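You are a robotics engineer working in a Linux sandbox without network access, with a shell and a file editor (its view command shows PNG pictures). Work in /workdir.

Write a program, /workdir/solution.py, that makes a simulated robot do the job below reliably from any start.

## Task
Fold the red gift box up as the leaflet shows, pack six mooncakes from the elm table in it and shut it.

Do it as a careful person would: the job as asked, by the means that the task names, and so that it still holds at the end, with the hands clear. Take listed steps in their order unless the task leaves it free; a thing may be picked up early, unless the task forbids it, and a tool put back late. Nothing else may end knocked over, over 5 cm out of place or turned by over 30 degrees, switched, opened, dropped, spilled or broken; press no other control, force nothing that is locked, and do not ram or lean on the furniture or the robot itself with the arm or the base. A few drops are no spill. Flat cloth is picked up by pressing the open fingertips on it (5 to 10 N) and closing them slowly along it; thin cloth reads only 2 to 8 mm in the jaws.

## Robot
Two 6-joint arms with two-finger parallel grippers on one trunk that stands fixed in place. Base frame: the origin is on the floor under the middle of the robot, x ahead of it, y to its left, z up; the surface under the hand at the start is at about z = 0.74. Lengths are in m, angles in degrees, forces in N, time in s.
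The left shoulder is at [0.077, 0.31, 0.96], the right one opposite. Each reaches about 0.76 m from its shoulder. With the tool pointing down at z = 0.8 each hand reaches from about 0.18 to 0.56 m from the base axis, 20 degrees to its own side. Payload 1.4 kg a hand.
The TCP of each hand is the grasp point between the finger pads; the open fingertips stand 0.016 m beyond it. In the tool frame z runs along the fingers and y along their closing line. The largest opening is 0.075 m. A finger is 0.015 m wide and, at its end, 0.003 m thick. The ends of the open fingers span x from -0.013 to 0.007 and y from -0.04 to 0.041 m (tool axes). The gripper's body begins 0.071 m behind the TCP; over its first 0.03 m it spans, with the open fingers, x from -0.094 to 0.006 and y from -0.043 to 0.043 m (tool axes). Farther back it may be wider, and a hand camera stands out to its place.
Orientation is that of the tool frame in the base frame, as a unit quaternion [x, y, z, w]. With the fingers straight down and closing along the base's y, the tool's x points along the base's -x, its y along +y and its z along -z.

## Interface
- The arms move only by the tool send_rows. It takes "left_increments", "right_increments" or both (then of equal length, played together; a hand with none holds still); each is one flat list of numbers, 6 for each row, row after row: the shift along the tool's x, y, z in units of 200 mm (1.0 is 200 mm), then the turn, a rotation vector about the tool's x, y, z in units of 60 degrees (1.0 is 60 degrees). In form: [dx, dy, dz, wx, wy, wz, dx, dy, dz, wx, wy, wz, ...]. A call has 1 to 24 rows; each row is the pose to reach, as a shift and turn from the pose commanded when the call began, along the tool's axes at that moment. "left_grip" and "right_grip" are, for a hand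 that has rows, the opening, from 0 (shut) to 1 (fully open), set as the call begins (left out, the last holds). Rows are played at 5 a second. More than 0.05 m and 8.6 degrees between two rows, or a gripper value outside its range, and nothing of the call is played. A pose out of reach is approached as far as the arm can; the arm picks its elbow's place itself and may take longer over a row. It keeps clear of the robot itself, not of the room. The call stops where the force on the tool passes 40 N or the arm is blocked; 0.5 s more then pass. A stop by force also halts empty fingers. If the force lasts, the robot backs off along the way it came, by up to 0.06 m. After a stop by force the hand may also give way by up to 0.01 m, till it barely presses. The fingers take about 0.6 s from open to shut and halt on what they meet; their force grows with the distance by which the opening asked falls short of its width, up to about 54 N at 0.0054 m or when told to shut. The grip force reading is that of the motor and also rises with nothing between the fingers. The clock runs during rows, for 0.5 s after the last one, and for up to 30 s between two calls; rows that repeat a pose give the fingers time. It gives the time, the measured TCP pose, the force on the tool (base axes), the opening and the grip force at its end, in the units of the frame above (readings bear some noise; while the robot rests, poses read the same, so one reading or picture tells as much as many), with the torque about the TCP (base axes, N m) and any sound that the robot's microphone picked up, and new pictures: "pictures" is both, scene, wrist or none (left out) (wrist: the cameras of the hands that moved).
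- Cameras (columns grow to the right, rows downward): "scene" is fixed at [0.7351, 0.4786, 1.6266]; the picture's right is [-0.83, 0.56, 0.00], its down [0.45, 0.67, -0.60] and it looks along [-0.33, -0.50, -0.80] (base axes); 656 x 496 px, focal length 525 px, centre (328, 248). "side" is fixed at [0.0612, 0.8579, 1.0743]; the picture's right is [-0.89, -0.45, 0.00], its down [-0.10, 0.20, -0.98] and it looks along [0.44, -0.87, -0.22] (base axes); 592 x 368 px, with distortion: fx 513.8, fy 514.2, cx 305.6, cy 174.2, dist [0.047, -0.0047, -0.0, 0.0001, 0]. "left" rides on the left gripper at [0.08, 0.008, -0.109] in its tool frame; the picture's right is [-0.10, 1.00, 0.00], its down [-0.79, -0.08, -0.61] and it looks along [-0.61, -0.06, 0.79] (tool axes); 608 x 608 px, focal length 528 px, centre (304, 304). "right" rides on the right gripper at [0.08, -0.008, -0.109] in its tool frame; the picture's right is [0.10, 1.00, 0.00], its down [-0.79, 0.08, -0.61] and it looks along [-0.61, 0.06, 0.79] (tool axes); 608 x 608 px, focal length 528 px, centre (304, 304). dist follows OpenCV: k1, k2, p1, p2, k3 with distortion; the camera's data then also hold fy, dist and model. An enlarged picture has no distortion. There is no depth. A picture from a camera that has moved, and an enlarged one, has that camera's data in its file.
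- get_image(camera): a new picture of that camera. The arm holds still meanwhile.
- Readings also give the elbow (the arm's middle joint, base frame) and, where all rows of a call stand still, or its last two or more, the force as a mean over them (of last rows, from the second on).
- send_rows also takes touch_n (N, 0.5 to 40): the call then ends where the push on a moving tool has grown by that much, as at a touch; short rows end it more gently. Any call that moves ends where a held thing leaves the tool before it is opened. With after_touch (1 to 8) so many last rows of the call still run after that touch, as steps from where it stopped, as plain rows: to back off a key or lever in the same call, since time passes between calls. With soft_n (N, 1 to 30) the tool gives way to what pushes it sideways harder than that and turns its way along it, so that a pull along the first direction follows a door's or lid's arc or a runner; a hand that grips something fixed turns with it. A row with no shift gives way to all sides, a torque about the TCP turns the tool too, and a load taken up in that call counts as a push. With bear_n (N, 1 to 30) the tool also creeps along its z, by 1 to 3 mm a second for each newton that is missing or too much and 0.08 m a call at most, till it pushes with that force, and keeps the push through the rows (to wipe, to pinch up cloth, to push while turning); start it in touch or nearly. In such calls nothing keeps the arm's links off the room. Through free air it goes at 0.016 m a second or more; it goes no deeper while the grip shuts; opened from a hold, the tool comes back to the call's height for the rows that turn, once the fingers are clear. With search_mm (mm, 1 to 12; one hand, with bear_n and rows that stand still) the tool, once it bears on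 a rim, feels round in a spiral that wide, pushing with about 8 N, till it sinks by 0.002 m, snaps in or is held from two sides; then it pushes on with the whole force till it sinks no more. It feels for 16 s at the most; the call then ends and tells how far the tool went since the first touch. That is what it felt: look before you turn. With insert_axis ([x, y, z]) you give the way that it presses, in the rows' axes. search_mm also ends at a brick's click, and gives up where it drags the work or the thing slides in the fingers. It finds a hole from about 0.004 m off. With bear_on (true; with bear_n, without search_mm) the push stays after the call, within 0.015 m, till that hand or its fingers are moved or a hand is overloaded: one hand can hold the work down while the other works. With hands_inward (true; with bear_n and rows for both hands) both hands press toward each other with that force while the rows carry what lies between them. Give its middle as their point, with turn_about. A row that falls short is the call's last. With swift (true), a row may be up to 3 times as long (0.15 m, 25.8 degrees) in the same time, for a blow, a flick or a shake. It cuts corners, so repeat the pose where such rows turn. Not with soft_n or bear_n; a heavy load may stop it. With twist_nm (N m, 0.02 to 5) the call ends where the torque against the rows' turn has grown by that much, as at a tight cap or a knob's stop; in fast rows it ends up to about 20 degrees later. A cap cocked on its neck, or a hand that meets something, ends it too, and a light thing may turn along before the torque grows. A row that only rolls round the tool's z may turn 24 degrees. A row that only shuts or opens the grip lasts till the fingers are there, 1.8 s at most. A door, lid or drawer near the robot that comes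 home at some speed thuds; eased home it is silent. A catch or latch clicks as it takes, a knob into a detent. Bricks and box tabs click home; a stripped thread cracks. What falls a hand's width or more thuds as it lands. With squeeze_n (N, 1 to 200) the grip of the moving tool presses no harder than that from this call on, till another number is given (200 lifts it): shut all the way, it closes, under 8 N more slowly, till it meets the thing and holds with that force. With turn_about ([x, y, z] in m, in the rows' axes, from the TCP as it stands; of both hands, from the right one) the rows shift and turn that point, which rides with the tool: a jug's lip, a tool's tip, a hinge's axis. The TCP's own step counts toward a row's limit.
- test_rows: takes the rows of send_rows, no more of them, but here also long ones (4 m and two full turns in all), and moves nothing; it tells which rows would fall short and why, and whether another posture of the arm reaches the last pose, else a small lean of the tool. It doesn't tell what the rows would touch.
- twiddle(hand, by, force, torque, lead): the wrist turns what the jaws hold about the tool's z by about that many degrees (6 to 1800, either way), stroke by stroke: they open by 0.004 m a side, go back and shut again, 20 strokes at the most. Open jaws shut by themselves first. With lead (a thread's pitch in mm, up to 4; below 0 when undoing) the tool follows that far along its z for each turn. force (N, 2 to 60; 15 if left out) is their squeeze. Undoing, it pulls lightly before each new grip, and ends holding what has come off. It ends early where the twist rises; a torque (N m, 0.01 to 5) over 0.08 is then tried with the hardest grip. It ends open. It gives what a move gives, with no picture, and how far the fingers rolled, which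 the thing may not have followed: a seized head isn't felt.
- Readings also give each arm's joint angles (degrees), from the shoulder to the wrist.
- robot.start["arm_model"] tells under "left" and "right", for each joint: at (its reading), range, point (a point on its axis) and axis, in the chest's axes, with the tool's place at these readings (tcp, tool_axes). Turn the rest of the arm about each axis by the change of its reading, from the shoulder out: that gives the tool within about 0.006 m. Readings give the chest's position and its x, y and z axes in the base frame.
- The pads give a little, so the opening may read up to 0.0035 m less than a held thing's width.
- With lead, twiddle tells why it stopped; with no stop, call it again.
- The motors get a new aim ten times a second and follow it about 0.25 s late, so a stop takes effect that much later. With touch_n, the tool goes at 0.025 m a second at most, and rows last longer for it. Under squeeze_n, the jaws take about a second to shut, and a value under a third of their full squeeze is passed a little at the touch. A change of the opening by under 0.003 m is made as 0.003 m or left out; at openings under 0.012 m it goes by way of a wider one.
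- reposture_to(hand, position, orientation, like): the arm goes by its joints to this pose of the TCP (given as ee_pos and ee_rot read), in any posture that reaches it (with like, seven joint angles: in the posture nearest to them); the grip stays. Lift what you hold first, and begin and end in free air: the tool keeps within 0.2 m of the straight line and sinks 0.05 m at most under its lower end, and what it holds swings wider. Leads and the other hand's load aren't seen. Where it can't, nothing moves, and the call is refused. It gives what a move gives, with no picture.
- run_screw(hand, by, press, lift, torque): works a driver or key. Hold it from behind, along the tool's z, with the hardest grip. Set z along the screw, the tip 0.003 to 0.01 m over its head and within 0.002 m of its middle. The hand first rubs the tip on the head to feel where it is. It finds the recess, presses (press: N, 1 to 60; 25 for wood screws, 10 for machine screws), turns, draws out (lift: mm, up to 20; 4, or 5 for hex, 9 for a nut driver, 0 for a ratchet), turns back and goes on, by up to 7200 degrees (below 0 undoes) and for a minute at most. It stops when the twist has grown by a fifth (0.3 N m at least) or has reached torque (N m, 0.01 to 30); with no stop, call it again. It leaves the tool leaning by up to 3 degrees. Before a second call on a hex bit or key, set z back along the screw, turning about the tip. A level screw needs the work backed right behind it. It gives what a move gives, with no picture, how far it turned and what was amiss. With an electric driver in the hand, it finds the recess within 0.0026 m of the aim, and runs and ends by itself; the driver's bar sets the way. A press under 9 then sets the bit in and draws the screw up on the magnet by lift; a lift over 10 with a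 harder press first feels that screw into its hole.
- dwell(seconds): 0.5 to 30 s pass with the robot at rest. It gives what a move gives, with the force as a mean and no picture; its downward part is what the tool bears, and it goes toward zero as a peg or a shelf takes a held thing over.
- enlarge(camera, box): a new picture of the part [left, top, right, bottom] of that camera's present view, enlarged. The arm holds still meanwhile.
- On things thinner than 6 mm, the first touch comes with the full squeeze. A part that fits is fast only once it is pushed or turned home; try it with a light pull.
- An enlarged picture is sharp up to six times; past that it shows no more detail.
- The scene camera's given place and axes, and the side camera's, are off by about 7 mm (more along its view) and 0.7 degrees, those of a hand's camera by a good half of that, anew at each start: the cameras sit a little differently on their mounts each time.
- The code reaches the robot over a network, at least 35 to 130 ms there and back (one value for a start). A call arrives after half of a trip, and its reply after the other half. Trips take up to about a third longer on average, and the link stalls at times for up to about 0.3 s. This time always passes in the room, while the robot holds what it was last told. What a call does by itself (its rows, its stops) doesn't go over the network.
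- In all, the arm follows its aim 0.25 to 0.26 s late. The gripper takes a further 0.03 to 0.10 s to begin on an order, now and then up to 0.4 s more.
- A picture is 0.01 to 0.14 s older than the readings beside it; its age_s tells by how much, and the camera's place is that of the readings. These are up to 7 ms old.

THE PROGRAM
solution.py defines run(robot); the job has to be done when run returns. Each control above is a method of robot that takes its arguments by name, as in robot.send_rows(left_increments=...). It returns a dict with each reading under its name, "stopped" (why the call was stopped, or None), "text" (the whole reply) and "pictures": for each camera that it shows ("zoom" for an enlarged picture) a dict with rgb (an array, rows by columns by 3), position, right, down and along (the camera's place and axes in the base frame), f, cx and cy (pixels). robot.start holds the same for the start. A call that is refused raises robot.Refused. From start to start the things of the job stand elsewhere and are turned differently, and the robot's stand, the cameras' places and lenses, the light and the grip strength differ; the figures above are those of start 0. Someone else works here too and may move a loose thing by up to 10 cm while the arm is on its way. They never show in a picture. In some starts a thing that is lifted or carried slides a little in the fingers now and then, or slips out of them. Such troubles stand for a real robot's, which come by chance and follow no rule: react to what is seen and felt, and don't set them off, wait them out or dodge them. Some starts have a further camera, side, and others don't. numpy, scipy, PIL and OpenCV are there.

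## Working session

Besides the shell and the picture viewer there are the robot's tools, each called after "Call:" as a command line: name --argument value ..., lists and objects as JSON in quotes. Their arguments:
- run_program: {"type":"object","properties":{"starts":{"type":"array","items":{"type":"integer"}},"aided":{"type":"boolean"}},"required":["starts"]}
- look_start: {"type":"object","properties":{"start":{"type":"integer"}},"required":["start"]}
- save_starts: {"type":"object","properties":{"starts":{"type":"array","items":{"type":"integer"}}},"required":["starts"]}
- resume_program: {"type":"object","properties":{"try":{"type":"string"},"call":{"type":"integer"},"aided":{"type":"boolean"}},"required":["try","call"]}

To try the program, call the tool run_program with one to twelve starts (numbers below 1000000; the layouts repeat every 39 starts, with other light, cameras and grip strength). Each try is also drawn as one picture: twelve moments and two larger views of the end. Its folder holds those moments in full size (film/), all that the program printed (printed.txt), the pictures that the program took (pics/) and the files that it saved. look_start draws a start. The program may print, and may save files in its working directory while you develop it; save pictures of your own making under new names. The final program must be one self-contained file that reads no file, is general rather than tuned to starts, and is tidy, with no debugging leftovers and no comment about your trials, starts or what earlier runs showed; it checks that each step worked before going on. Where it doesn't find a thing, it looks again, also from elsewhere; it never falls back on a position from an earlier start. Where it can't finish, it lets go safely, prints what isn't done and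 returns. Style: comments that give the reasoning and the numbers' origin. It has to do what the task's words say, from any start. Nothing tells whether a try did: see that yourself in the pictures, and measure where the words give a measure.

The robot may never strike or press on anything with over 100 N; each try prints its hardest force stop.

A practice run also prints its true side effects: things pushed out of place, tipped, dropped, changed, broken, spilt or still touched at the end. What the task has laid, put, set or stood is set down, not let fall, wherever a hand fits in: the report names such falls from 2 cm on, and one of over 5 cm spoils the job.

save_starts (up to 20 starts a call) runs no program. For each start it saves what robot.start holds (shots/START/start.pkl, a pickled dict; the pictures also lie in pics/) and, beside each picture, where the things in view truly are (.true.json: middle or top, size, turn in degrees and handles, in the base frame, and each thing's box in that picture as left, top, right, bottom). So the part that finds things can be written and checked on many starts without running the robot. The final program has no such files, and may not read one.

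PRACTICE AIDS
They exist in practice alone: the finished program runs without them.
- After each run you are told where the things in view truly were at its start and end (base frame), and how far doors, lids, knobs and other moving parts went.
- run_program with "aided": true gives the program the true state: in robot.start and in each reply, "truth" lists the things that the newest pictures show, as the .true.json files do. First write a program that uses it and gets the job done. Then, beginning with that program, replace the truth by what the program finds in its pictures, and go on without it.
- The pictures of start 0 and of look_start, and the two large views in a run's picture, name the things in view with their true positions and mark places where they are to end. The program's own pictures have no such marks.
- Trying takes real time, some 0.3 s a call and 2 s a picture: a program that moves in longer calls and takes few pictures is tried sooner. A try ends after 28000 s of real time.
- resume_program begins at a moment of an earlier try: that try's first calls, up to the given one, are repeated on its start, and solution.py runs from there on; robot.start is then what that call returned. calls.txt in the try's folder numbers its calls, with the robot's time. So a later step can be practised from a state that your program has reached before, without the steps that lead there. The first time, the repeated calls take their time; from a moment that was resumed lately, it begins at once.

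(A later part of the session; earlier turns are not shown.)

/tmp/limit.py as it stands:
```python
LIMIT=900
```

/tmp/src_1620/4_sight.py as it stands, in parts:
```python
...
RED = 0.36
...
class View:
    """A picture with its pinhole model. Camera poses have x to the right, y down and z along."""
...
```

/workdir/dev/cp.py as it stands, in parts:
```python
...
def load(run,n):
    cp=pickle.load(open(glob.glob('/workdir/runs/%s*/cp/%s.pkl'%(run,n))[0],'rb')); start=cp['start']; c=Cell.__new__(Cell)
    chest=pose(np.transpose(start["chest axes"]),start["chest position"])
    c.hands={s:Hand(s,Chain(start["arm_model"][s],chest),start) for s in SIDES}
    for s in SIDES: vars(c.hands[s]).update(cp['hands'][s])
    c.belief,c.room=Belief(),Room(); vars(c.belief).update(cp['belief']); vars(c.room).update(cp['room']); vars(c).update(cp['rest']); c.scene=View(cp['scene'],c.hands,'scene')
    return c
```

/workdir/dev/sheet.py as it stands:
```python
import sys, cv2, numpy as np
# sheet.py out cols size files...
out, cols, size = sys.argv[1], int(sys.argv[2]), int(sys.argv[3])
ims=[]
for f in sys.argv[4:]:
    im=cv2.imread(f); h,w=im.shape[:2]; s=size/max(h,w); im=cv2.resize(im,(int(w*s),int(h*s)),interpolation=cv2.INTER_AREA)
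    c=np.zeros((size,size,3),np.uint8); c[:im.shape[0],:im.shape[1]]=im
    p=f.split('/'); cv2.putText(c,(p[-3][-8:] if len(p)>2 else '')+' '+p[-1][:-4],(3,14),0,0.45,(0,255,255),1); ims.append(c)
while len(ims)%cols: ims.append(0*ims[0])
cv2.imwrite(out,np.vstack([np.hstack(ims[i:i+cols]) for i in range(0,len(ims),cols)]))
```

View /workdir/view/a.png

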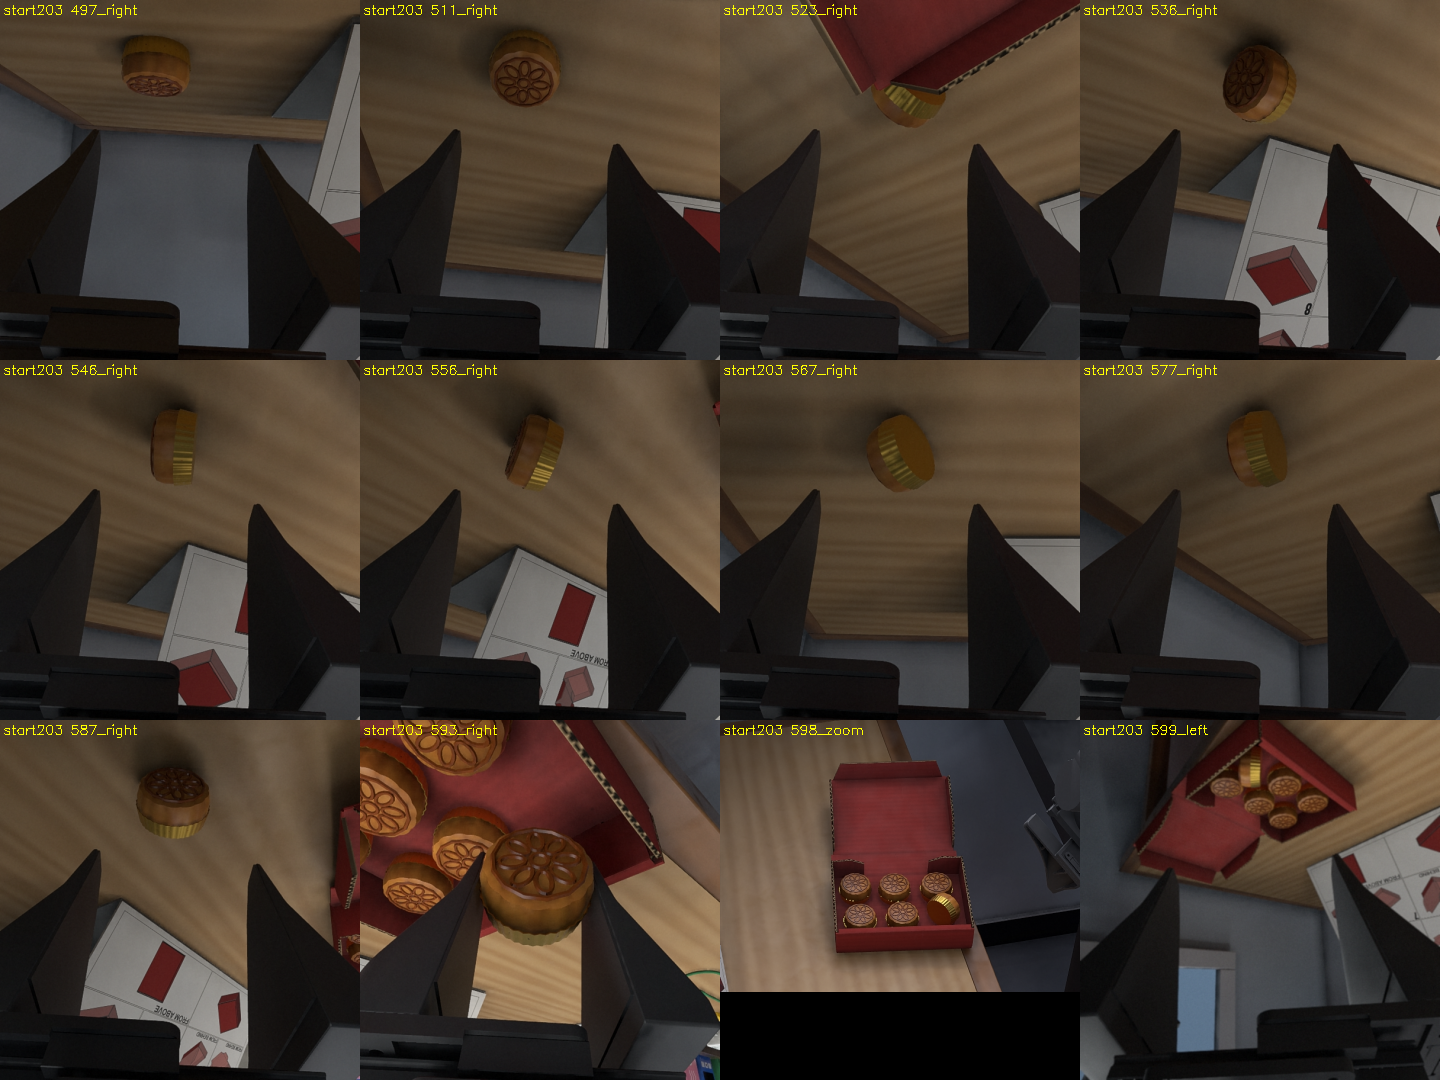

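```bash
cd /workdir; F=""; for s in 200 201 202 204 205 206 207 208 209; do z=($(ls runs/130_start$s/pics/*_zoom.png)); n=${#z[@]}; F="$F ${z[$((n-4))]} ${z[$((n-1))]}"; done; python3 dev/sheet.py view/a.png 6 290 $F; for f in runs/1[0-2]*_start*/out.txt; do awk -v f=$(basename $(dirname $f)) '/^[A-Za-z0-9]+@[0-9]+ /{t=$1" "$2" "$3} /TROUBLE.*(left the jaws|under the cake)/{print f,t,substr($0,1,80)}' $f; done
```

```text
100_start92 c3@456 1.04 left   TROUBLE@462 what was held has left the jaws in ['do:2488', 'do:1231', 'both:12
107_start130 c6@426 0.76 right   TROUBLE@431 what was held has left the jaws in ['do:2510', 'do:1234', 'both:12
110_start8 MoveCake@20 0.55 right   TROUBLE@26 what was held has left the jaws in ['do:2525', 'do:1236', 'both:123
127_start136 c6@474 0.73 right   TROUBLE@481 what was held has left the jaws in ['do:2530', 'do:1241', 'both:12
128_start151 c2@402 0.81 left   TROUBLE@408 what was held has left the jaws in ['do:2546', 'do:1241', 'both:12
128_start151 c2@414 0.77 left   TROUBLE@420 what was held has left the jaws in ['do:2546', 'do:1241', 'both:12
```

View /workdir/view/a.png

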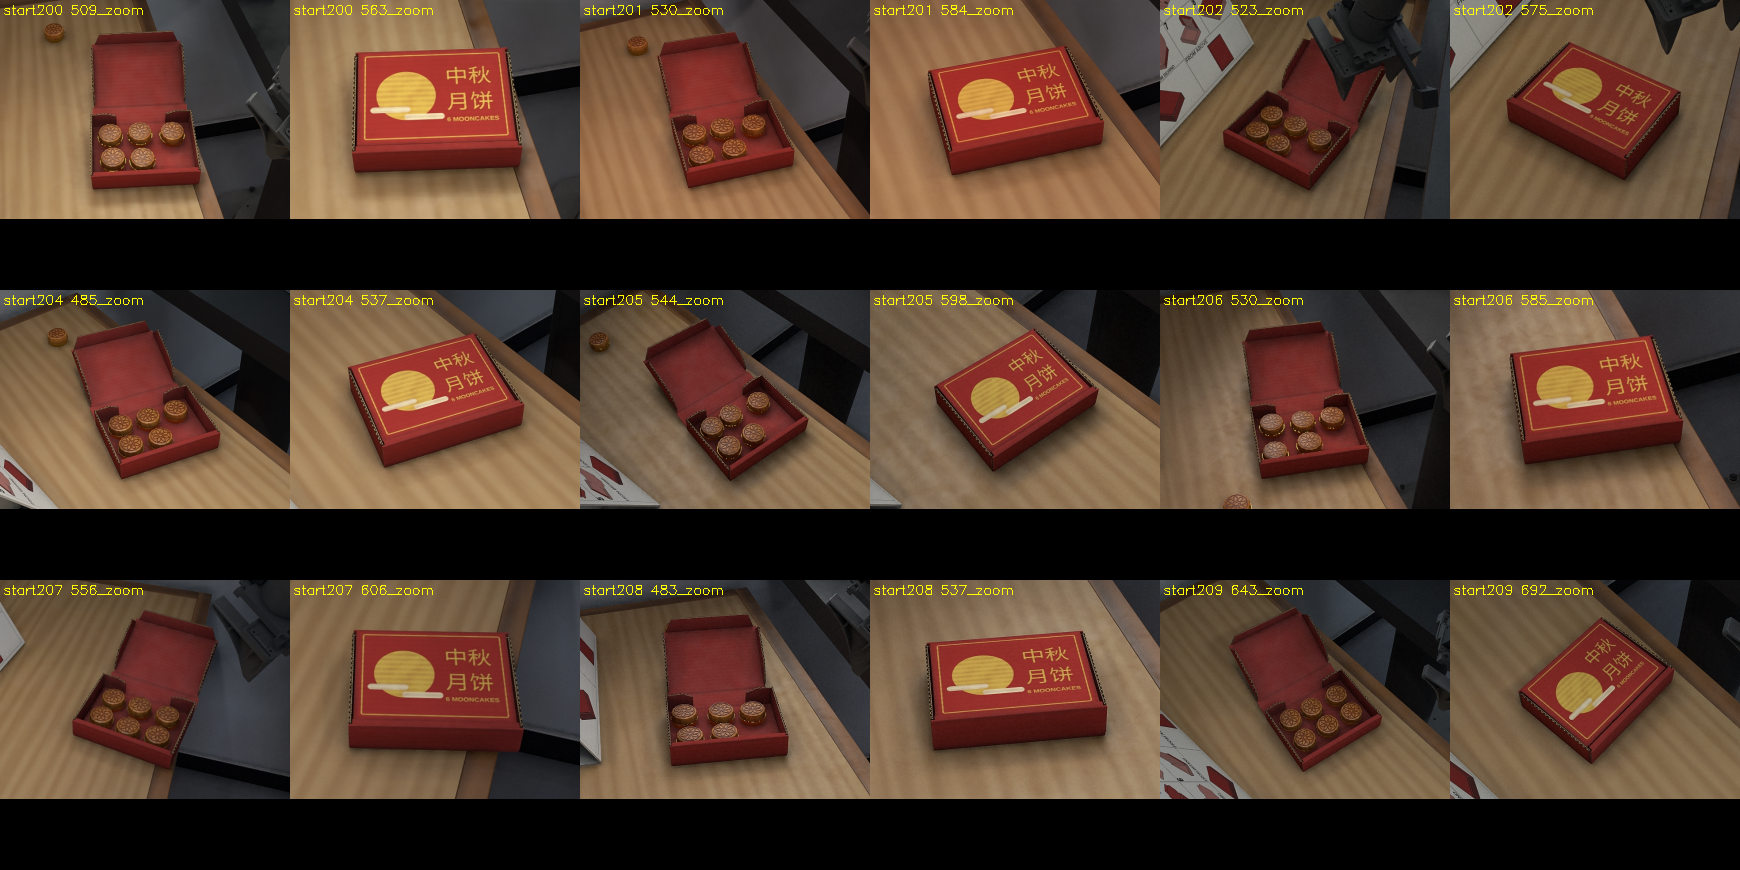

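```bash
cd /workdir; F=""; for s in 200 205 203; do z=($(ls runs/130_start$s/pics/*_zoom.png)); n=${#z[@]}; F="$F ${z[$((n-3))]} ${z[$((n-1))]}"; done; python3 dev/sheet.py view/a.png 6 290 $F
sed -n 1,200p dev/harness.py; cat dev/cp.py dev/dog.py
```

```text
# ---- dev harness (appended after src). Needs LIMIT, CHEAT, RESUME, STOP from /tmp/limit.py
import pickle, time, os, traceback, sys
np.set_printoptions(precision=1,suppress=True,linewidth=220)
TRUE={'front wall':'front','wall top':'rim','inner wall':'inner','back wall':'back','lid':'lid','lid flap':'flap'}
for _w,_s in (('right',NEAR),('left',FAR)):
    for _a,_b in (('side','side'),('front ear','front ear'),('back ear','back ear'),('lid wing','wing')): TRUE[_w+' '+_a]=(_b,_s)
def sn(n): return n.replace('cake ','c') if isinstance(n,str) else ''.join(w[0] for w in n[0].split())+'NF'[n[1]<0]
AB={n:(n[:2] if isinstance(n,str) else sn(n)) for n in CREASES}
class Dv: n=0; t=0; now={}; fresh={}; box=None; tilt=0; cakes=[]; views=[]; t0=time.time(); shown={}; task=''; steps=0
_out=open('out.txt','w'); _log=open('calls.log','w')
def say(*a):
    s=' '.join(map(str,a)).replace('np.float64','')
    print(s,file=_out,flush=True); print('## '+s,file=_log,flush=True)
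_print=print
def take_truth(r):
    Dv.fresh={}
    for t in r.get('truth') or []:
        if t['name']=='red gift box': Dv.box=on_table(*t['centre'][:2],t['yaw']); Dv.tilt=t.get('tilt',0)
        if 'now' in t and t['name'][13:] in TRUE: Dv.fresh[TRUE[t['name'][13:]]]=t['now']
    Dv.now.update(Dv.fresh)
    if r.get('truth'): Dv.cakes=[t['centre'] for t in r['truth'] if t['name']=='mooncake']
def fs(f): return ' '.join('%s%.0f'%(AB[n],f[n]) for n in CREASES if abs(f.get(n,0))>1.5)
_call=Cell.call
def call(c,name,**a):
    Dv.n+=1
    try: r=_call(c,name,**a)
    except Trouble as e: say('   REFUSED',Dv.n,e); raise
    Dv.t=r.get('time',Dv.t); take_truth(r); Dv.last=r
    if name=='send_rows':
        L=[]
        for s in SIDES:
            if s+'_increments' in a:
                T=c.tip(s); L.append('%s[%d] %s w%.1f F%s g%.0f'%(s[0],len(a[s+'_increments'])//6,(T[:3,3]*1000).round(),c.hands[s].width*1000,(np.array(r[s+'_ft_force'])@c.belief.box[:3,:3]).round(),c.hands[s].squeeze))
        ch={n:v for n,v in Dv.fresh.items() if abs(v-Dv.shown.get(n,0))>1.5}; Dv.shown.update(ch)
        bx=''
        if Dv.box is not None:
            D=inverse(c.belief.box)@Dv.box; bx='B(%.0f,%.0f,%.0f%s)'%(D[0,3]*1000,D[1,3]*1000,yaw_of(D),' t%d'%Dv.tilt if Dv.tilt else '')
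        print(Dv.n,'%.0f'%Dv.t,*L,bx,' '.join('%s%.0f'%(AB[n],v) for n,v in ch.items()),r['stopped'] or '',r.get('heard') or '',file=_log,flush=True)
        short=[v for k,v in r.items() if 'out of reach' in k]
        if r['stopped'] or short or r.get('heard'): say('   call',Dv.n,(r['stopped'] or '')[:110],str(short)[:170] if short else '',r.get('heard') or '')
    else: print(Dv.n,'%.0f'%Dv.t,name,a if name!='enlarge' else '',fs(Dv.fresh) if name=='dwell' else '',file=_log,flush=True)
    return r
Cell.call=call
_vinit=View.__init__
def vinit(v,picture,hands,name):
    _vinit(v,picture,hands,name); v.raw=dict(call=Dv.n,name=name,picture={k:x for k,x in picture.items() if k!='rgb'},hands={s:dict(read=h.read,q=h.q,width=h.width) for s,h in hands.items()},truth=dict(box=Dv.box,fresh=dict(Dv.fresh),now=dict(Dv.now),cakes=Dv.cakes))
    Dv.views.append(v)
View.__init__=vinit
def record(kind,c,before):
    os.makedirs('rec',exist_ok=True)
    pickle.dump(dict(kind=kind,task=Dv.task,before=before,after=(c.belief.x,c.belief.P),room=dict(vars(c.room)),start=Dv.start,views=[dict(v.raw,png=cv2.imencode('.png',v.rgb,[cv2.IMWRITE_PNG_COMPRESSION,1])[1]) for v in Dv.views]),open('rec/%04d_%s.pkl'%(Dv.n,kind),'wb')); Dv.views=[]
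def compare(c,fresh):
    if Dv.box is None: return '',False
    D=inverse(Dv.box)@c.belief.box; f=c.belief.folds
    bad={n:f[n]-v for n,v in fresh.items() if abs(f[n]-v)>4}
    return 'err(%.0f,%.0f,%.1f) '%(D[0,3]*1000,D[1,3]*1000,yaw_of(D))+' '.join('%s%+.0f'%(AB[n],v) for n,v in bad.items()), length(D[:2,3])>.02 or abs(yaw_of(D))>5 or any(abs(v)>12 for v in bad.values())
def checkpoint(c):
    os.makedirs('cp',exist_ok=True)
    pickle.dump(dict(n=Dv.n,x=c.belief.x,P=c.belief.P,belief=dict(vars(c.belief)),room=dict(vars(c.room)),hands={s:{k:v for k,v in vars(h).items() if k!='chain'} for s,h in c.hands.items()},
        rest={k:v for k,v in vars(c).items() if k not in ('robot','hands','belief','room','scene')},start=Dv.start,scene=Dv.scene,now=Dv.now),open('cp/%d.pkl'%Dv.n,'wb'))
_adj=Belief.adjust
def adj(b,*a):
    Dv.adj=r=_adj(b,*a); return r
Belief.adjust=adj; Dv.adj=None
def watched(name):
    f=getattr(Cell,name)
    def g(c,*a,**k):
        before=c.belief.x.copy(),c.belief.P.copy(); Dv.views=[]; t=time.process_time(); err=None
        try: res=f(c,*a,**k)
        except Trouble as e: err=e
        fresh={}
        for v in Dv.views: fresh.update(v.raw['truth']['fresh'])
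        nv=len(Dv.views); record(name,c,before); text,bad=compare(c,fresh)
        if name!='glance' and Dv.box is not None:
            stale={n:v for n,v in Dv.now.items() if n not in fresh and abs(c.belief.folds[n]-v)>12}
            if stale: text+=' STALE? '+' '.join('%s=%.0f'%(AB[n],c.belief.folds[n]) for n in stale); bad=True; fresh.update(stale)
        if name=='glance':
            print('## glance',a,text,err or '',Dv.adj,file=_log,flush=True)
            if err and str(Dv.task).startswith('cake') and LENIENT: say('   glance failed (ignored)',Dv.adj); err=res=None
        else:
            say('  %s@%d t=%.0f v%d %.1fs'%(name,Dv.n,Dv.t,nv,time.process_time()-t),'B(%.3f,%.3f,%.0f)'%(*c.belief.box[:2,3],yaw_of(c.belief.box)%360),fs(Dv.now if Dv.box is not None else c.belief.folds),'|',text,'VISION FAIL' if bad or err else '', 'cakes %d+%d'%(len(c.room.loose),len(c.room.packed)))
            if CHEAT and (bad or err) and Dv.box is not None:
                c.belief.box=Dv.box; c.belief.expect(fresh); err=None; res=None
            if not err: checkpoint(c)
        if err: raise err
        return res
    setattr(Cell,name,g)
for _n in ('look','glance','calibrate'): watched(_n)
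def _subs(c):
    for s in c.__subclasses__(): yield s; yield from _subs(s)
def _wrapdo(C):
    f=C.__dict__['do']
    def do(s,way,aid):
        Dv.task=s.name; w=way
        if STOP and STOP(s,Dv): say('STOP before',s.name); raise SystemExit
        Dv.steps+=1
        say('%s@%d'%(sn(s.name),Dv.n),'%.2f'%getattr(s,'planned',9),w.side,w.how,aid.how if aid else '',('-> (%.2f,%.2f,%.0f)'%(*s.goal[:2,3],yaw_of(s.goal)%360)) if hasattr(s,'goal') else '%s->%s'%((way.task.cake[:2]*1000).round(),(apply(s.cell.belief.box,aid.task.top)[:2]*1000).round()) if isinstance(s,MoveCake) else '','[real %.0f cpu %.0f]'%(time.time()-Dv.t0,time.process_time()))
        try: return f(s,way,aid)
        except Trouble as e: say('  TROUBLE@%d'%Dv.n,str(e)[:160],'in',[fr.name+':%d'%fr.lineno for fr in traceback.extract_tb(e.__traceback__)][1:4]); raise
    C.do=do
def _wrapplan(C):
    f=C.__dict__['plan']
    def plan(s,box,*a,**k):
        r=f(s,box,*a,**k)
        if np.allclose(box,s.cell.belief.box): s.planned=r[0]
        return r
    C.plan=plan
for _C in [Task]+list(_subs(Task)):
    if 'do' in _C.__dict__: _wrapdo(_C)
    if 'plan' in _C.__dict__: _wrapplan(_C)
_init=Cell.__init__
def cinit(c,robot):
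    if not RESUME:
        Dv.start={k:v for k,v in robot.start.items() if k not in ('pictures','truth','text')}; Dv.scene=robot.start['pictures']['scene']; take_truth(robot.start)
        return _init(c,robot)
    def far(f):
        hs=pickle.load(open(f,'rb'))['hands']; return sum(length(hs[s]['read'][:3,3]-robot.start[s+'_ee_pos']) for s in SIDES)
    cp=pickle.load(open(min(__import__('glob').glob('/workdir/runs/%s*/cp/*.pkl'%RESUME[0] if RESUME[1] is None else '/workdir/runs/%s*/cp/%s.pkl'%RESUME),key=far),'rb')); Dv.n,Dv.start,Dv.scene,Dv.now=cp['n'],cp['start'],cp['scene'],cp['now']; start=cp['start']; c.robot=robot
    chest=pose(np.transpose(start["chest axes"]),start["chest position"])
    c.hands={s:Hand(s,Chain(start["arm_model"][s],chest),start) for s in SIDES}
    for s in SIDES: vars(c.hands[s]).update(cp['hands'][s])
    c.belief,c.room=Belief(),Room(); c.belief.x,c.belief.P=cp['x'],cp['P']; vars(c.belief).update(cp.get('belief',{})); vars(c.room).update(cp['room']); vars(c).update(cp['rest']); c.scene=View(cp['scene'],c.hands,'scene')
    Cell.calibrate=lambda c:None
    if AFTER_RESUME: AFTER_RESUME(c)
Cell.__init__=cinit
_run=run
def run(robot):
    try: _run(robot); say('END')
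    except SystemExit: pass
    except Exception: say(traceback.format_exc()); raise
    finally: say('[sim %.0f calls %d real %.0f cpu %.0f rss %d]'%(Dv.t,Dv.n,time.time()-Dv.t0,time.process_time(),__import__('resource').getrusage(0).ru_maxrss//1024))
exec(open('/workdir/dev/base.py').read())
def load(run,n):
    cp=pickle.load(open(glob.glob('/workdir/runs/%s*/cp/%s.pkl'%(run,n))[0],'rb')); start=cp['start']; c=Cell.__new__(Cell)
    chest=pose(np.transpose(start["chest axes"]),start["chest position"])
    c.hands={s:Hand(s,Chain(start["arm_model"][s],chest),start) for s in SIDES}
    for s in SIDES: vars(c.hands[s]).update(cp['hands'][s])
    c.belief,c.room=Belief(),Room(); vars(c.belief).update(cp['belief']); vars(c.room).update(cp['room']); vars(c).update(cp['rest']); c.scene=View(cp['scene'],c.hands,'scene')
    return c
import threading as _th, time as _tm, os as _os, sys as _sys, faulthandler as _fh
def _dog(limit):
    t0=_tm.time()
    while True:
        _tm.sleep(5)
        if _tm.time()-t0>limit or _tm.process_time()>max(120,limit/6):
            with open('dog.txt','w') as f: _fh.dump_traceback(f)
            _os._exit(1)
_th.Thread(target=_dog,args=(LIMIT,),daemon=True).start()
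```

View /workdir/view/a.png

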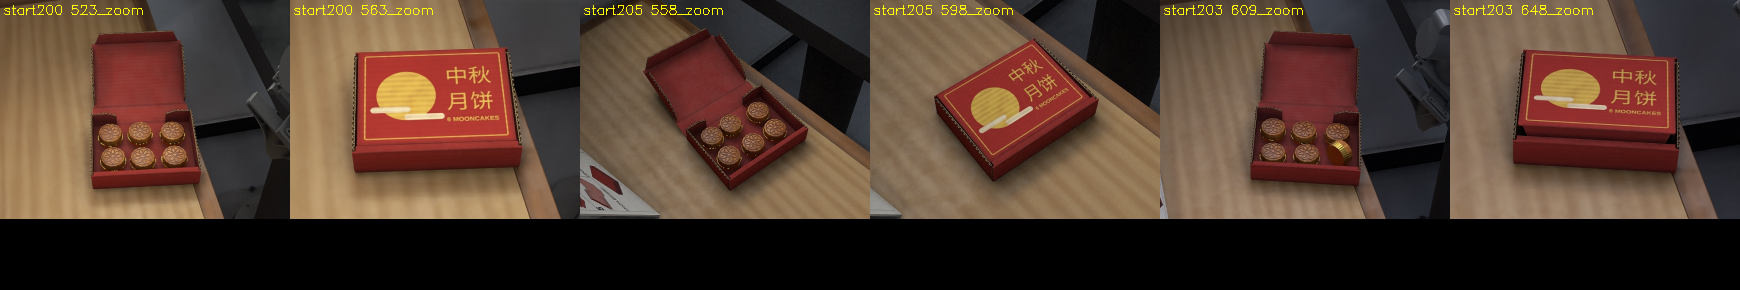

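```bash
cd /workdir; a=$(grep -n "^class PushLid" src/6_steps.py | cut -d: -f1); b=$(grep -n "^def moved" src/6_steps.py | cut -d: -f1); sed -n "$((a-3)),$((b-1))p" src/6_steps.py; grep -n -A8 "^def pressing" src/6_steps.py; cat dev/base.py; for s in 145 146 147 148 149 150 151 152 153 154; do tail -4 runs/128_start$s/out.txt | grep look | cut -c1-170; done; for s in 145 147 150; do python3 dev/seg.py 128_start$s PressLid 0 0 8 150; done
```

```text
    return {"back": 88, "lid": 92 - gap, "flap": flap}


class PushLid(Task):
    """The shut fingers sweep the back wall upright from behind, push the lid over, and brace the wall."""

    grid = [(45, 55), SLANTS[:5], FLIPS]

    def keys(self, lean, *how):
        def finger(point, tilt, force, folds):
            return beak("back", point, 2 * heading(90 - tilt)[1::-1], force, *how, folds)

        def on(back, lid, out, tilt, force=(0, 0), off=1):
            folds = {"back": back, "lid": lid}
            return finger(outside("lid", out, folds, off), tilt, force, folds)

        back, lid = self.folds["back"], self.folds["lid"]
        if lid < 40:
            behind = np.interp(back + lid, [30, 60], [0, 28])  # a lid that stands high may still be sinking back
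            sweep = [on(back, lid, 175, 55, off=25 + behind), on(back, lid, 112, 55, off=22 + behind),
                     on(max(back, 30), 40, 108, 55), on(max(back, 45), 55, 85, 52, (1, 0)),
                     on(58, 52, 40, 50, (3, 0)), finger((87, 31), 48, (6, 0), {"back": 72, "lid": 35}),
                     finger((76, 28), 45, (7, 0), {"back": 90, "lid": 30}),
                     on(88, -8, 60, 50, off=25), on(88, 2, 110, 50, off=8),
                     on(88, 30, 80, 45, (4, -3), 0), on(88, 48, 73, 42, (2.7, -2.7), 0), on(88, 60, 65, 42, (1.8, -3), 0)]
        else:
            # A lid that has been shut before gives way sooner than the wall, and its wings would land
            # on the back ears. So it is pushed close to its crease, and more lightly once the wall stands.
            sweep = [on(back, lid, 90, 55, off=45), on(back, lid, 28, 52, off=20)] + [
                on(np.interp(u, [0, 4], [back, 88]), np.interp(u, [0, 4], [lid, 53]), 28, 48,
                   (np.interp(u, [0, 4, 6, 9], [1, 6, 5, 3]), np.interp(u, [0, 3, 9], [0, -1, -2.5])), 0) for u in range(10)]
        return sweep + [on(88, 66, 52, 42, off=30)] + [
            finger(point, lean, (force, 0), shut_by(20))
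            for point, force in (((110, 85), 0), ((105, 27), 0), ((77, 27), 1), ((77, 27), 8), ((100, 32), 0), ((120, 90), 0))]

    def cost(self, lean, slant, flip):
        return abs(slant) / 200


class ShutLid(Task):
    """The left hand lays one finger's face on the flap and the other's tip on the lid, and turns both down.

    So pushed the flap stands well past square, and its edge passes inside the front wall. Before
    that, this hand bears on the front wall's outer edge so that the right one can't push the box away.
    """

    sides = ("left",)
    grid = [SLANTS[:5], FLIPS]
    together = [(np.s_[1:2], np.s_[:12]), (np.s_[2:6], np.s_[11:12]), (np.s_[5:6], np.s_[12:15]), (np.s_[6:14], np.s_[15:17])]
    place = FoldFlap.place
    SPAN, PACE = 54, (0.008, 6, 6)

    def __init__(self, cell):
        super().__init__(cell)
        self.helper = PushLid(cell)

    def keys(self, slant, flip):
        def key(gap, force, angle=19, span=self.SPAN, short=0, up=0):
            """The inner fingertip on the lid, and the outer one so many degrees below the lid's plane."""
            inner = outside("lid", 138 - self.SPAN / np.cos(np.radians(19)) + short, shut_by(gap)) + (0, up)
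            across = span * heading(angle - gap)[:2]
            jaws = beak("front", (inner - across) * [-1, 1], across, force, slant, flip,
                        shut_by(gap, 70 if short > 10 else 90 + max(angle, 0)))
            # On the wide lid the whole corner of a slanted finger tells.
            return jaws.but(corner_rise(slant) * Z, at=jaws.width / 2 * np.sign(jaws.T[1, 1]) * Y)

        # At a gap of 10 degrees the flap's edge is inside while the outer fingertip is still above the
        # rim. There the jaws open, since that finger would jam in the box or drag the flap out again.
        seat, ready = beak("front", (76, 36), (7, 7.5), (0, -8), slant, flip), key(21, (0, 0), short=36, up=60)
        return [seat.slack([0, -0.012, 0.04]), seat, seat.slack([0, -0.04, 0.004], 0.022), ready.but(-0.05 * Y), ready,
                key(21, (0, -3), short=36), key(22, (2, -3), short=14),
                key(23, (7, -4)), key(16, (7, -4), 18), key(10.5, (7, -4), 16), key(9.5, (2, -4), 15),
                key(8, (0, -4), 9, 75, 1), key(5, (0, -7), 2, 75, 1), key(1, (0, -8), -4, 75, 1), key(1, (0, 0), -4, 75, 1, 60)]

    def cost(self, slant, flip):
        return abs(slant) / 300

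    def do(self, way, aid):
        cell, left = self.cell, self.keys(*way.how)
        cell.travel({"left": left[0], "right": self.helper.keys(*aid.how)[0].but(width=0)})
        cell.glance("left")
        right = self.helper.keys(*aid.how)
        cell.do("left", left[1].slack(back=0.006), left[1].slack(-0.002 * Z), left[1], pace=SLOW)
        cell.do("right", right[1])
        for part in (right[2:7], right[7:12]):
            cell.both({"right": part, "left": [left[1].but(force=left[1].force - key.force * Y) for key in part]},
                      (0.012, 6, 6))
            cell.wait(4)
        cell.belief.expect({"back": 88, "lid": 60})
        cell.do("left", left[1].slack(), left[1].slack(back=0.022), *left[2:4])
        cell.do("left", left[4], grip=left[4].width, hold=1)
        cell.hands["left"].anchor()
        cell.glance("left")
        cell.do("left", left[5], pace=SLOW)
        cell.do("right", *right[12:15])
        cell.hands["right"].anchor()
        cell.do("right", right[15])
        cell.both({"left": left[6:7], "right": right[15:16]}, self.PACE)

        def tuck(key, extra):
            cell.both({"left": [key.but(force=key.force + extra * Y)],
                       "right": [right[16].but(force=right[16].force - extra * Y)]}, self.PACE, hold=1)
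            return key.T[2, 3] - cell.tip("left")[2, 3]

        for extra in (0, 2, 4):
            sag = np.clip(tuck(left[7], extra), 0, 0.008)
            tuck(left[8].but(sag * Z), extra)
            # If the flap has landed on the rim, it holds the hand some 9 mm too high.
            if tuck(left[9].but(sag * Z), extra) - sag > -0.005:
                break
        else:
            raise Trouble("the flap doesn't go in")
        cell.belief.expect({"back": 86, "lid": 92, "flap": 87})
        eased = right[16].but(force=right[16].force / 4)
        cell.both({"left": [left[10].but(sag * Z)], "right": [eased]}, self.PACE)
        cell.do("left", left[11].but(sag * Z), *left[12:14], pace=self.PACE, grip=JAWS)
        cell.wait(3)
        cell.both({"left": [left[13].slack(), left[14]], "right": right[17:]}, STEADY)


class PressLid(Task):
    """Press the lid home near its front edge."""

    grid = [(0, 15, 30), AZIMUTHS]

    def keys(self, tilt, azimuth):
        key = pressing([0, -0.042, 0.045], tilt, azimuth, 0, 0, 10, touch=LID)
        return [key.slack(0.06 * Z), key.slack(0.004 * Z), key]

    def cost(self, tilt, azimuth):
        return tilt / 200

    def do(self, way, aid):
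        cell, keys = self.cell, self.approach(way, aid)
        cell.do(way.side, *keys[1:], pace=(0.008, 6, 4))
        cell.belief.expect({"back": 86, "lid": 95, "flap": 85})
        cell.wait(4)
        cell.do(way.side, *keys[1::-1])


# ------------------------------------------------------------------------------------------------
# Moving the box to where the wrists can reach round it. The box frame stays put during a move.

129:def pressing(point, tilt, azimuth, roll, width, force, **rest):
130-    """The fingertips bearing on a level face."""
131-    R = aim(heading(azimuth, tilt), -heading(azimuth + roll))
132-    return Key(pose(R, np.asarray(point) + corner_rise(tilt) * Z), width, -force * Z, **rest)
133-
134-
135-# ------------------------------------------------------------------------------------------------
136-# The helping hand. The blank weighs next to nothing, so all but the sides need it held down.
137-
import os
os.environ.setdefault('OMP_NUM_THREADS','1'); os.environ.setdefault('OPENBLAS_NUM_THREADS','1')
import glob,pickle,sys,json,time
for f in sorted(glob.glob('/workdir/src/[1-7]_*.py')): exec(compile(open(f).read(),f,'exec'))
np.set_printoptions(precision=2,suppress=True,linewidth=200)
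cv2.setNumThreads(1)
  look@519 t=993 v3 0.5s B(0.423,0.058,171) fr89 ri82 in97 ba90 li93 fl87 sN89 sF89 feN90 feF90 beN90 beF90 wN88 wF89 | err(11,2,0.6) fl-34 VISION FAIL cakes 0+6
  look@467 t=941 v3 0.5s B(0.428,0.060,170) fr89 ri82 in97 ba87 li95 fl84 sN90 sF89 feN90 feF90 beN89 beF89 wN88 wF88 | err(-6,2,0.6) fl-30 VISION FAIL cakes 0+6
  look@502 t=994 v3 0.5s B(0.419,0.059,171) fr89 ri81 in98 ba87 li95 fl84 sN90 sF89 feN90 feF90 beN89 beF92 wN88 wF89 | err(-5,-1,0.9) fl-39 VISION FAIL cakes 0+6
  look@478 t=945 v3 0.5s B(0.421,0.061,170) fr89 ri83 in96 ba87 li95 fl84 sN90 sF89 feN90 feF90 beN89 beF89 wN88 wF90 | err(8,1,0.4) fl-29 VISION FAIL cakes 0+6
  look@506 t=1020 v3 0.5s B(0.422,0.060,170) fr89 ri80 in99 ba87 li95 fl84 sN90 sF88 feN90 feF90 beN89 beF89 wN88 wF89 | err(4,4,0.0) fl-25 VISION FAIL cakes 0+6
  look@632 t=1181 v3 0.5s B(0.423,0.071,172) fr89 ri81 in98 ba87 li95 fl84 sN90 sF88 feN90 feF90 beN89 beF89 wN88 wF89 | err(-3,3,-0.1) fl-25 VISION FAIL cakes 0+6
  look@548 t=1087 v3 0.5s B(0.430,0.067,171) fr89 ri82 in97 ba87 li95 fl84 sN90 sF89 feN90 feF90 beN89 beF89 wN89 wF89 | err(4,2,-0.2) wN-10 fl-51 VISION FAIL cakes 0+6
  look@524 t=1013 v3 0.5s B(0.424,0.062,170) fr89 ri84 in95 ba87 li95 fl84 sN90 sF89 feN90 feF90 beN89 beF89 wN88 wF88 | err(1,-2,1.1) fl-36 VISION FAIL cakes 0+6
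  look@560 t=1103 v3 0.5s B(0.419,0.087,172) fr89 ri82 in97 ba90 li93 fl87 sN89 sF89 feN90 feF90 beN90 beF90 wN89 wF89 | err(12,5,0.1) fl-76 VISION FAIL cakes 0+6
  look@481 t=944 v3 0.4s B(0.422,0.060,171) fr89 ri83 in96 ba89 li94 fl87 sN89 sF89 feN90 feF90 beN90 beF91 wN88 wF89 | err(10,4,-0.1) wN-5 fl-28 VISION FAIL cakes 0+6
145 PressLid@510 1.04 left (0, 240)   
   511 l[2 -44 105] w0.0 F[1 1 0] g39 B(-11,-2,-1) 
   513 l[4 -45 39] w0.0 F[2 0 9] g40 B(-11,-1,0) 
   514 dwell 4} fr89 ri82 in97 li93 fl87 feN90 feF90 wN88
   515 l[3 -42 102] w0.0 F[3 0 -1] g40 B(-11,-1,0) fl87 
   516 l[193 -159 239] w75.0 F[-1 0 0] g0 B(-11,-1,0) 
     look@519 fr89 ri82 in97 ba90 li93 fl87 sN89 sF89 feN90 feF90 beN90 beF90 wN88 wF89 | err(11,2,0.6) fl-34 VISION FAIL cakes 0+6
147 PressLid@493 1.04 left (0, 240)   
   494 l[3 -40 104] w0.0 F[1 0 -1] g36 B(5,1,-1) 
   496 l[1 -45 40] w0.0 F[-2 0 9] g37 B(6,1,-1) 
   497 dwell 4} fr89 ri81 in98 li95 fl84 feN90 feF90 wN88
   498 l[1 -43 101] w0.0 F[0 0 0] g36 B(6,1,-1) 
   499 l[187 -161 240] w74.8 F[0 0 1] g0 B(6,1,-1) 
     look@502 fr89 ri81 in98 ba87 li95 fl84 sN90 sF89 feN90 feF90 beN89 beF92 wN88 wF89 | err(-5,-1,0.9) fl-39 VISION FAIL cakes 0+6
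150 PressLid@623 1.04 left (0, 240)   
   624 l[3 -42 105] w0.0 F[1 0 1] g40 B(4,-4,0) 
   626 l[2 -43 39] w0.0 F[1 -1 8] g39 B(4,-3,0) fl84 li95 
   627 dwell 4} fr89 ri81 in98 li95 fl84 feN90 feF90 wN88
   628 l[0 -42 100] w0.0 F[3 0 -1] g40 B(4,-3,0) 
   629 l[186 -151 239] w74.7 F[-1 0 1] g0 B(4,-3,0) 
     look@632 fr89 ri81 in98 ba87 li95 fl84 sN90 sF88 feN90 feF90 beN89 beF89 wN88 wF89 | err(-3,3,-0.1) fl-25 VISION FAIL cakes 0+6
```

```bash
cd /workdir; grep -h -A4 "^## PressLid" runs/1[0-2]*_start*/calls.log | grep -E "^[0-9]+ [0-9]+ [lr]\[" | awk 'NR%2==0' | sed -E 's/.*\] \[([^]]*)\].*/\1/' | awk '{print $3}' | sort -n | uniq -c | tr '\n' ' '; echo; cat runs/130_start203/pics/546_right.json | head -40 | tr -d ' \n'; echo
cat > dev/cakes.py <<'E'
# collects the pictures taken just before a pick: a lone hand picture between two send_rows with open jaws
exec(open('/workdir/dev/base.py').read())
def pic(f):
    j=json.load(open(f[:-4]+'.json')); j['rgb']=cv2.imread(f)[...,::-1].copy(); return j
def blob_guess(v):
    m=((v.warm>np.median(v.warm[60:200,150:450])+0.3)&(v.red<RED)); m[260:]=0; m[:,:170]=0; m[:,420:]=0
    m=cv2.morphologyEx(m.astype(np.uint8),cv2.MORPH_OPEN,np.ones((9,9)))
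    n,l,st,ce=cv2.connectedComponentsWithStats(m)
    if n<2: return None,0
    k=1+st[1:,4].argmax(); return ce[k],st[k,4]
E
cat > /tmp/t.py <<'E'
exec(open('/workdir/dev/cakes.py').read())
fs=['/workdir/runs/130_start203/pics/%d_right.png'%k for k in (511,536,546,567)]
for s in (200,201,202,205,207,209):
    al=sorted(glob.glob('/workdir/runs/130_start%d/pics/*t.png'%s))
    for f in al[::-1][12:]:
        v=View(pic(f),{},'x'); c,a=blob_guess(v)
        if a>7000 and (v.red>RED).mean()<0.02: fs.append(f); break
cols=[]
for f in fs:
    v=View(pic(f),{},'x'); sl=np.s_[20:240,180:400]
    g=lambda im,lo,hi: cv2.applyColorMap(np.clip((im[sl]-lo)/(hi-lo)*255,0,255).astype(np.uint8),cv2.COLORMAP_JET)
    cols.append(np.vstack([v.rgb[sl][...,::-1],g(v.red,-1,1),g(v.warm,0,2),g((v.red+v.warm)/2,0,1)]))
cv2.imwrite('/workdir/view/a.png',cv2.resize(np.hstack(cols),None,fx=.75,fy=.75)); print(fs)
E
python3 /tmp/t.py
```

```text
      1 35.       4 38.      24 39.      14 40.       1 41. 
{"position":[0.4461,-0.2786,0.9342],"right":[-0.4355,0.8997,-0.0307],"down":[0.5416,0.289,0.7893],"along":[0.719,0.3272,-0.6132],"f":527.8,"cx":304.0,"cy":304.0,"age_s":0.098}
['/workdir/runs/130_start203/pics/511_right.png', '/workdir/runs/130_start203/pics/536_right.png', '/workdir/runs/130_start203/pics/546_right.png', '/workdir/runs/130_start203/pics/567_right.png', '/workdir/runs/130_start200/pics/499_right.png', '/workdir/runs/130_start201/pics/475_left.png', '/workdir/runs/130_start202/pics/512_right.png', '/workdir/runs/130_start205/pics/533_right.png', '/workdir/runs/130_start207/pics/532_right.png', '/workdir/runs/130_start209/pics/632_right.png']
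```

View /workdir/view/a.png

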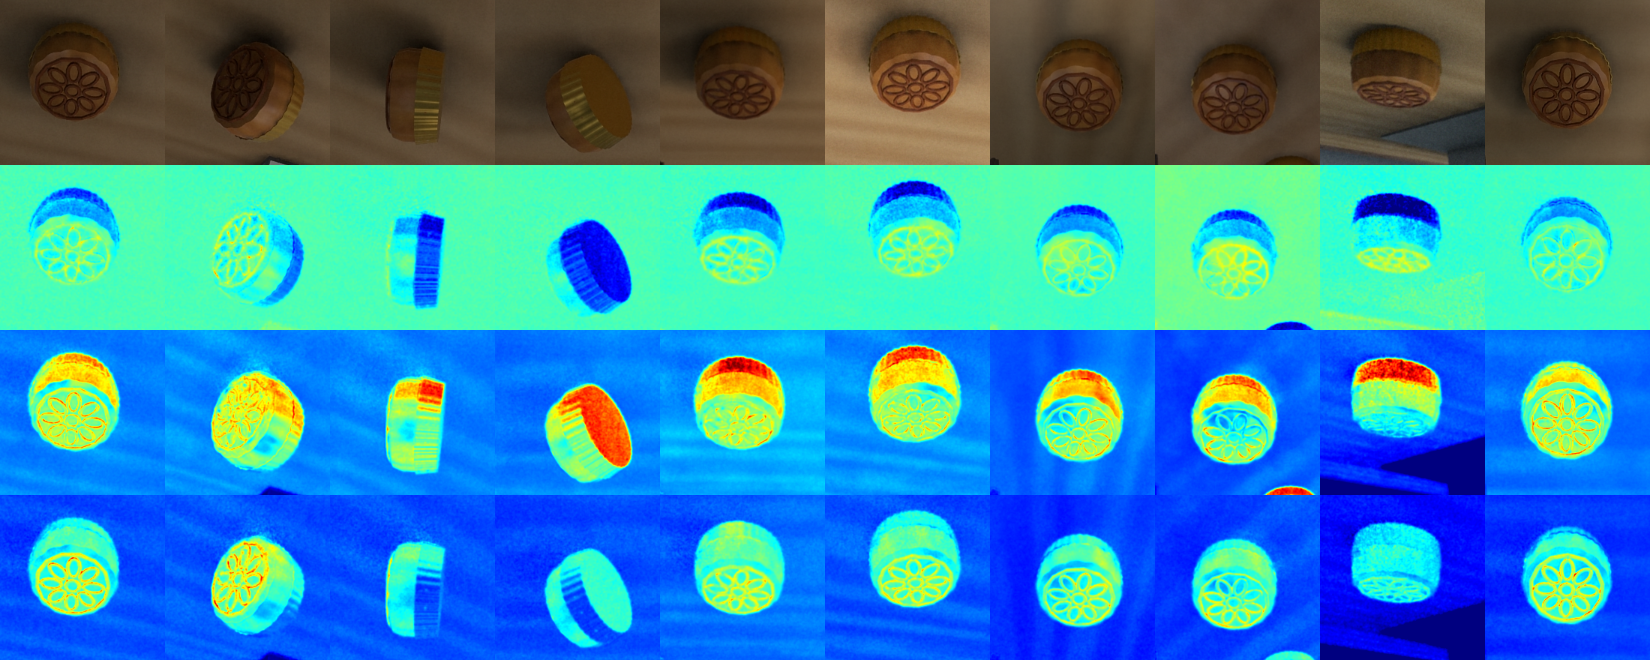

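```bash
cd /workdir; cat dev/replay.py; grep -n -A14 "c6@474" runs/127_start136/out.txt | cut -c1-170; ls runs/127_start136/rec | tail -8 | tr '\n' ' '; cat > /tmp/t.py <<'E'
exec(open('/workdir/dev/cakes.py').read())
cols=[]
for n in (487,503):
    r=pickle.load(open(glob.glob('/workdir/runs/127_start136/rec/%04d_*'%n)[0],'rb'))
    for w in r['views'][:3]:
        p=dict(w['picture'],rgb=cv2.imdecode(w['png'],1)[...,::-1].copy()); v=View(p,{},'x')
        g=lambda im,lo,hi: cv2.applyColorMap(np.clip((im-lo)/(hi-lo)*255,0,255).astype(np.uint8),cv2.COLORMAP_JET)
        cols.append(np.vstack([cv2.resize(im,(290,290)) for im in (v.rgb[...,::-1].copy(),g(v.red,-1,1),g(v.warm,0,2))]))
cv2.imwrite('/workdir/view/a.png',np.hstack(cols))
E
python3 /tmp/t.py
```

```text
exec(open('/workdir/dev/base.py').read())
def sn(n): return n if isinstance(n,str) else ''.join(w[0] for w in n[0].split())+'NF'[n[1]<0]
AB={n:(n[:2] if isinstance(n,str) else sn(n)) for n in CREASES}
def fs(f): return ' '.join('%s%.0f'%(AB[n],f[n]) for n in CREASES if abs(f.get(n,0))>1.5)
def load(path):
    d=pickle.load(open(path,'rb')); start=d['start']; chest=pose(np.transpose(start["chest axes"]),start["chest position"])
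    ch={s:Chain(start['arm_model'][s],chest) for s in SIDES}; views=[]
    for r in d['views']:
        hands={s:Hand(s,ch[s],start) for s in SIDES}
        for s in SIDES: vars(hands[s]).update(r['hands'][s])
        v=View(dict(r['picture'],rgb=cv2.imdecode(r['png'],1)),hands,r['name']); v.raw=r; views.append(v)
    def belief(k):
        b=Belief(); b.x,b.P=(a.copy() for a in d[k]); return b
    room=Room(); vars(room).update(d['room'])
    return d,views,belief('before'),belief('after'),room
def draw(b,v,scale=1,room=None,crop=False):
    img=cv2.resize(v.rgb[...,::-1],None,fx=scale,fy=scale); cam=b.camera(v)[0]
    m=cv2.resize(v.free,None,fx=scale,fy=scale,interpolation=cv2.INTER_NEAREST)==0; img[m]=(img[m]*.7+np.array([60,0,0])).astype(np.uint8)
    _,pts,tg,shown=card_edges(cam[:3,3],b.motions(),slice(None))
    val,w=v.agreement(apply(inverse(cam),pts),tg@cam[:3,:3],.003)
    for p,s,a,ww in zip(v.project(cam,pts),shown,val,w):
        if s and ww>0 and abs(p).max()<2000: cv2.circle(img,tuple(((p+.5)*scale-.5).round().astype(int).tolist()),2,(0,255,0) if a>.4 else (255,255,0),-1)
    if room:
        for c in room.all_cakes(b.box):
            p=v.project(cam,c)
            if abs(p).max()<2000: cv2.drawMarker(img,tuple((p*scale).astype(int).tolist()),(255,0,255),cv2.MARKER_CROSS,14,2)
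    return img
def sheet(imgs,name,cols=3,size=600):
    imgs=[cv2.resize(i,None,fx=size/max(i.shape[:2]),fy=size/max(i.shape[:2]),interpolation=cv2.INTER_AREA) for i in imgs]
    imgs=[np.pad(i,((0,size-i.shape[0]),(0,size-i.shape[1]),(0,0))) for i in imgs]; imgs+=[0*imgs[0]]*(-len(imgs)%cols)
    cv2.imwrite('/workdir/view/'+name,np.vstack([np.hstack(imgs[k:k+cols]) for k in range(0,len(imgs),cols)]))
def find(run,n): return glob.glob('/workdir/runs/%s/rec/%04d_*'%(run,int(n)))[0]
if __name__=='__main__':
    imgs=[]
    for n in sys.argv[2:]:
        d,views,b0,b1,room=load(find(sys.argv[1],n)); print(n,d['task'],'before',fs(b0.folds),'\n after',fs(b1.folds),'\n truth',fs(views[-1].raw['truth']['now']))
        for v in views:
            x=b1.x.copy(),b1.P.copy(); b1.admit(v); b1.x,b1.P=x
            imgs.append(draw(b1,v,1,room))
    sheet(imgs,'a.png',min(3,len(imgs)))
64:c6@474 0.73 right (18, 135) (18, 225) [ 358. -300.]->[366.  91.] [real 1170 cpu 74]
65-   call 479 stopped in row 16 (right hand): the held thing left the tool; the commanded pose is now the measured one  
66-  TROUBLE@481 what was held has left the jaws in ['do:2530', 'do:1241', 'both:1238']
67-  look@487 t=939 v3 1.2s B(0.420,0.060,172) fr89 ri84 in95 li5 fl70 sN89 sF89 feN90 feF90 beN87 beF87 wN89 wF89 | err(9,8,-0.3) ri-4 in+4  cakes 0+5
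68-  look@503 t=957 v3 1.2s B(0.420,0.060,172) fr89 ri84 in95 li5 fl70 sN89 sF89 feN90 feF90 beN87 beF87 wN89 wF89 | err(9,8,-0.3) ri-4 in+4  cakes 0+5
69-  look@519 t=976 v3 0.8s B(0.420,0.060,172) fr89 ri84 in95 li5 fl70 sN89 sF89 feN90 feF90 beN87 beF87 wN89 wF89 | err(9,8,-0.3) ri-4 in+4  cakes 0+5
70-  look@535 t=994 v3 1.1s B(0.420,0.060,172) fr89 ri84 in95 li5 fl70 sN89 sF89 feN90 feF90 beN87 beF87 wN89 wF89 | err(9,8,-0.3) ri-4 in+4  cakes 0+5
71-  look@551 t=1013 v3 1.2s B(0.420,0.060,172) fr89 ri84 in95 li5 fl70 sN89 sF89 feN90 feF90 beN87 beF87 wN89 wF89 | err(9,8,-0.3) ri-4 in+4  cakes 0+5
72-  look@567 t=1037 v3 1.3s B(0.420,0.060,172) fr89 ri84 in95 li5 fl70 sN89 sF89 feN90 feF90 beN87 beF87 wN89 wF89 | err(9,8,-0.3) ri-4 in+4  cakes 0+5
73-  look@583 t=1056 v3 1.3s B(0.420,0.060,172) fr89 ri84 in95 li5 fl70 sN89 sF89 feN90 feF90 beN87 beF87 wN89 wF89 | err(9,8,-0.3) ri-4 in+4  cakes 0+5
74-END
75-[sim 1069 calls 595 real 1335 cpu 104 rss 437]
0474_look.pkl 0487_look.pkl 0503_look.pkl 0519_look.pkl 0535_look.pkl 0551_look.pkl 0567_look.pkl 0583_look.pkl 
```

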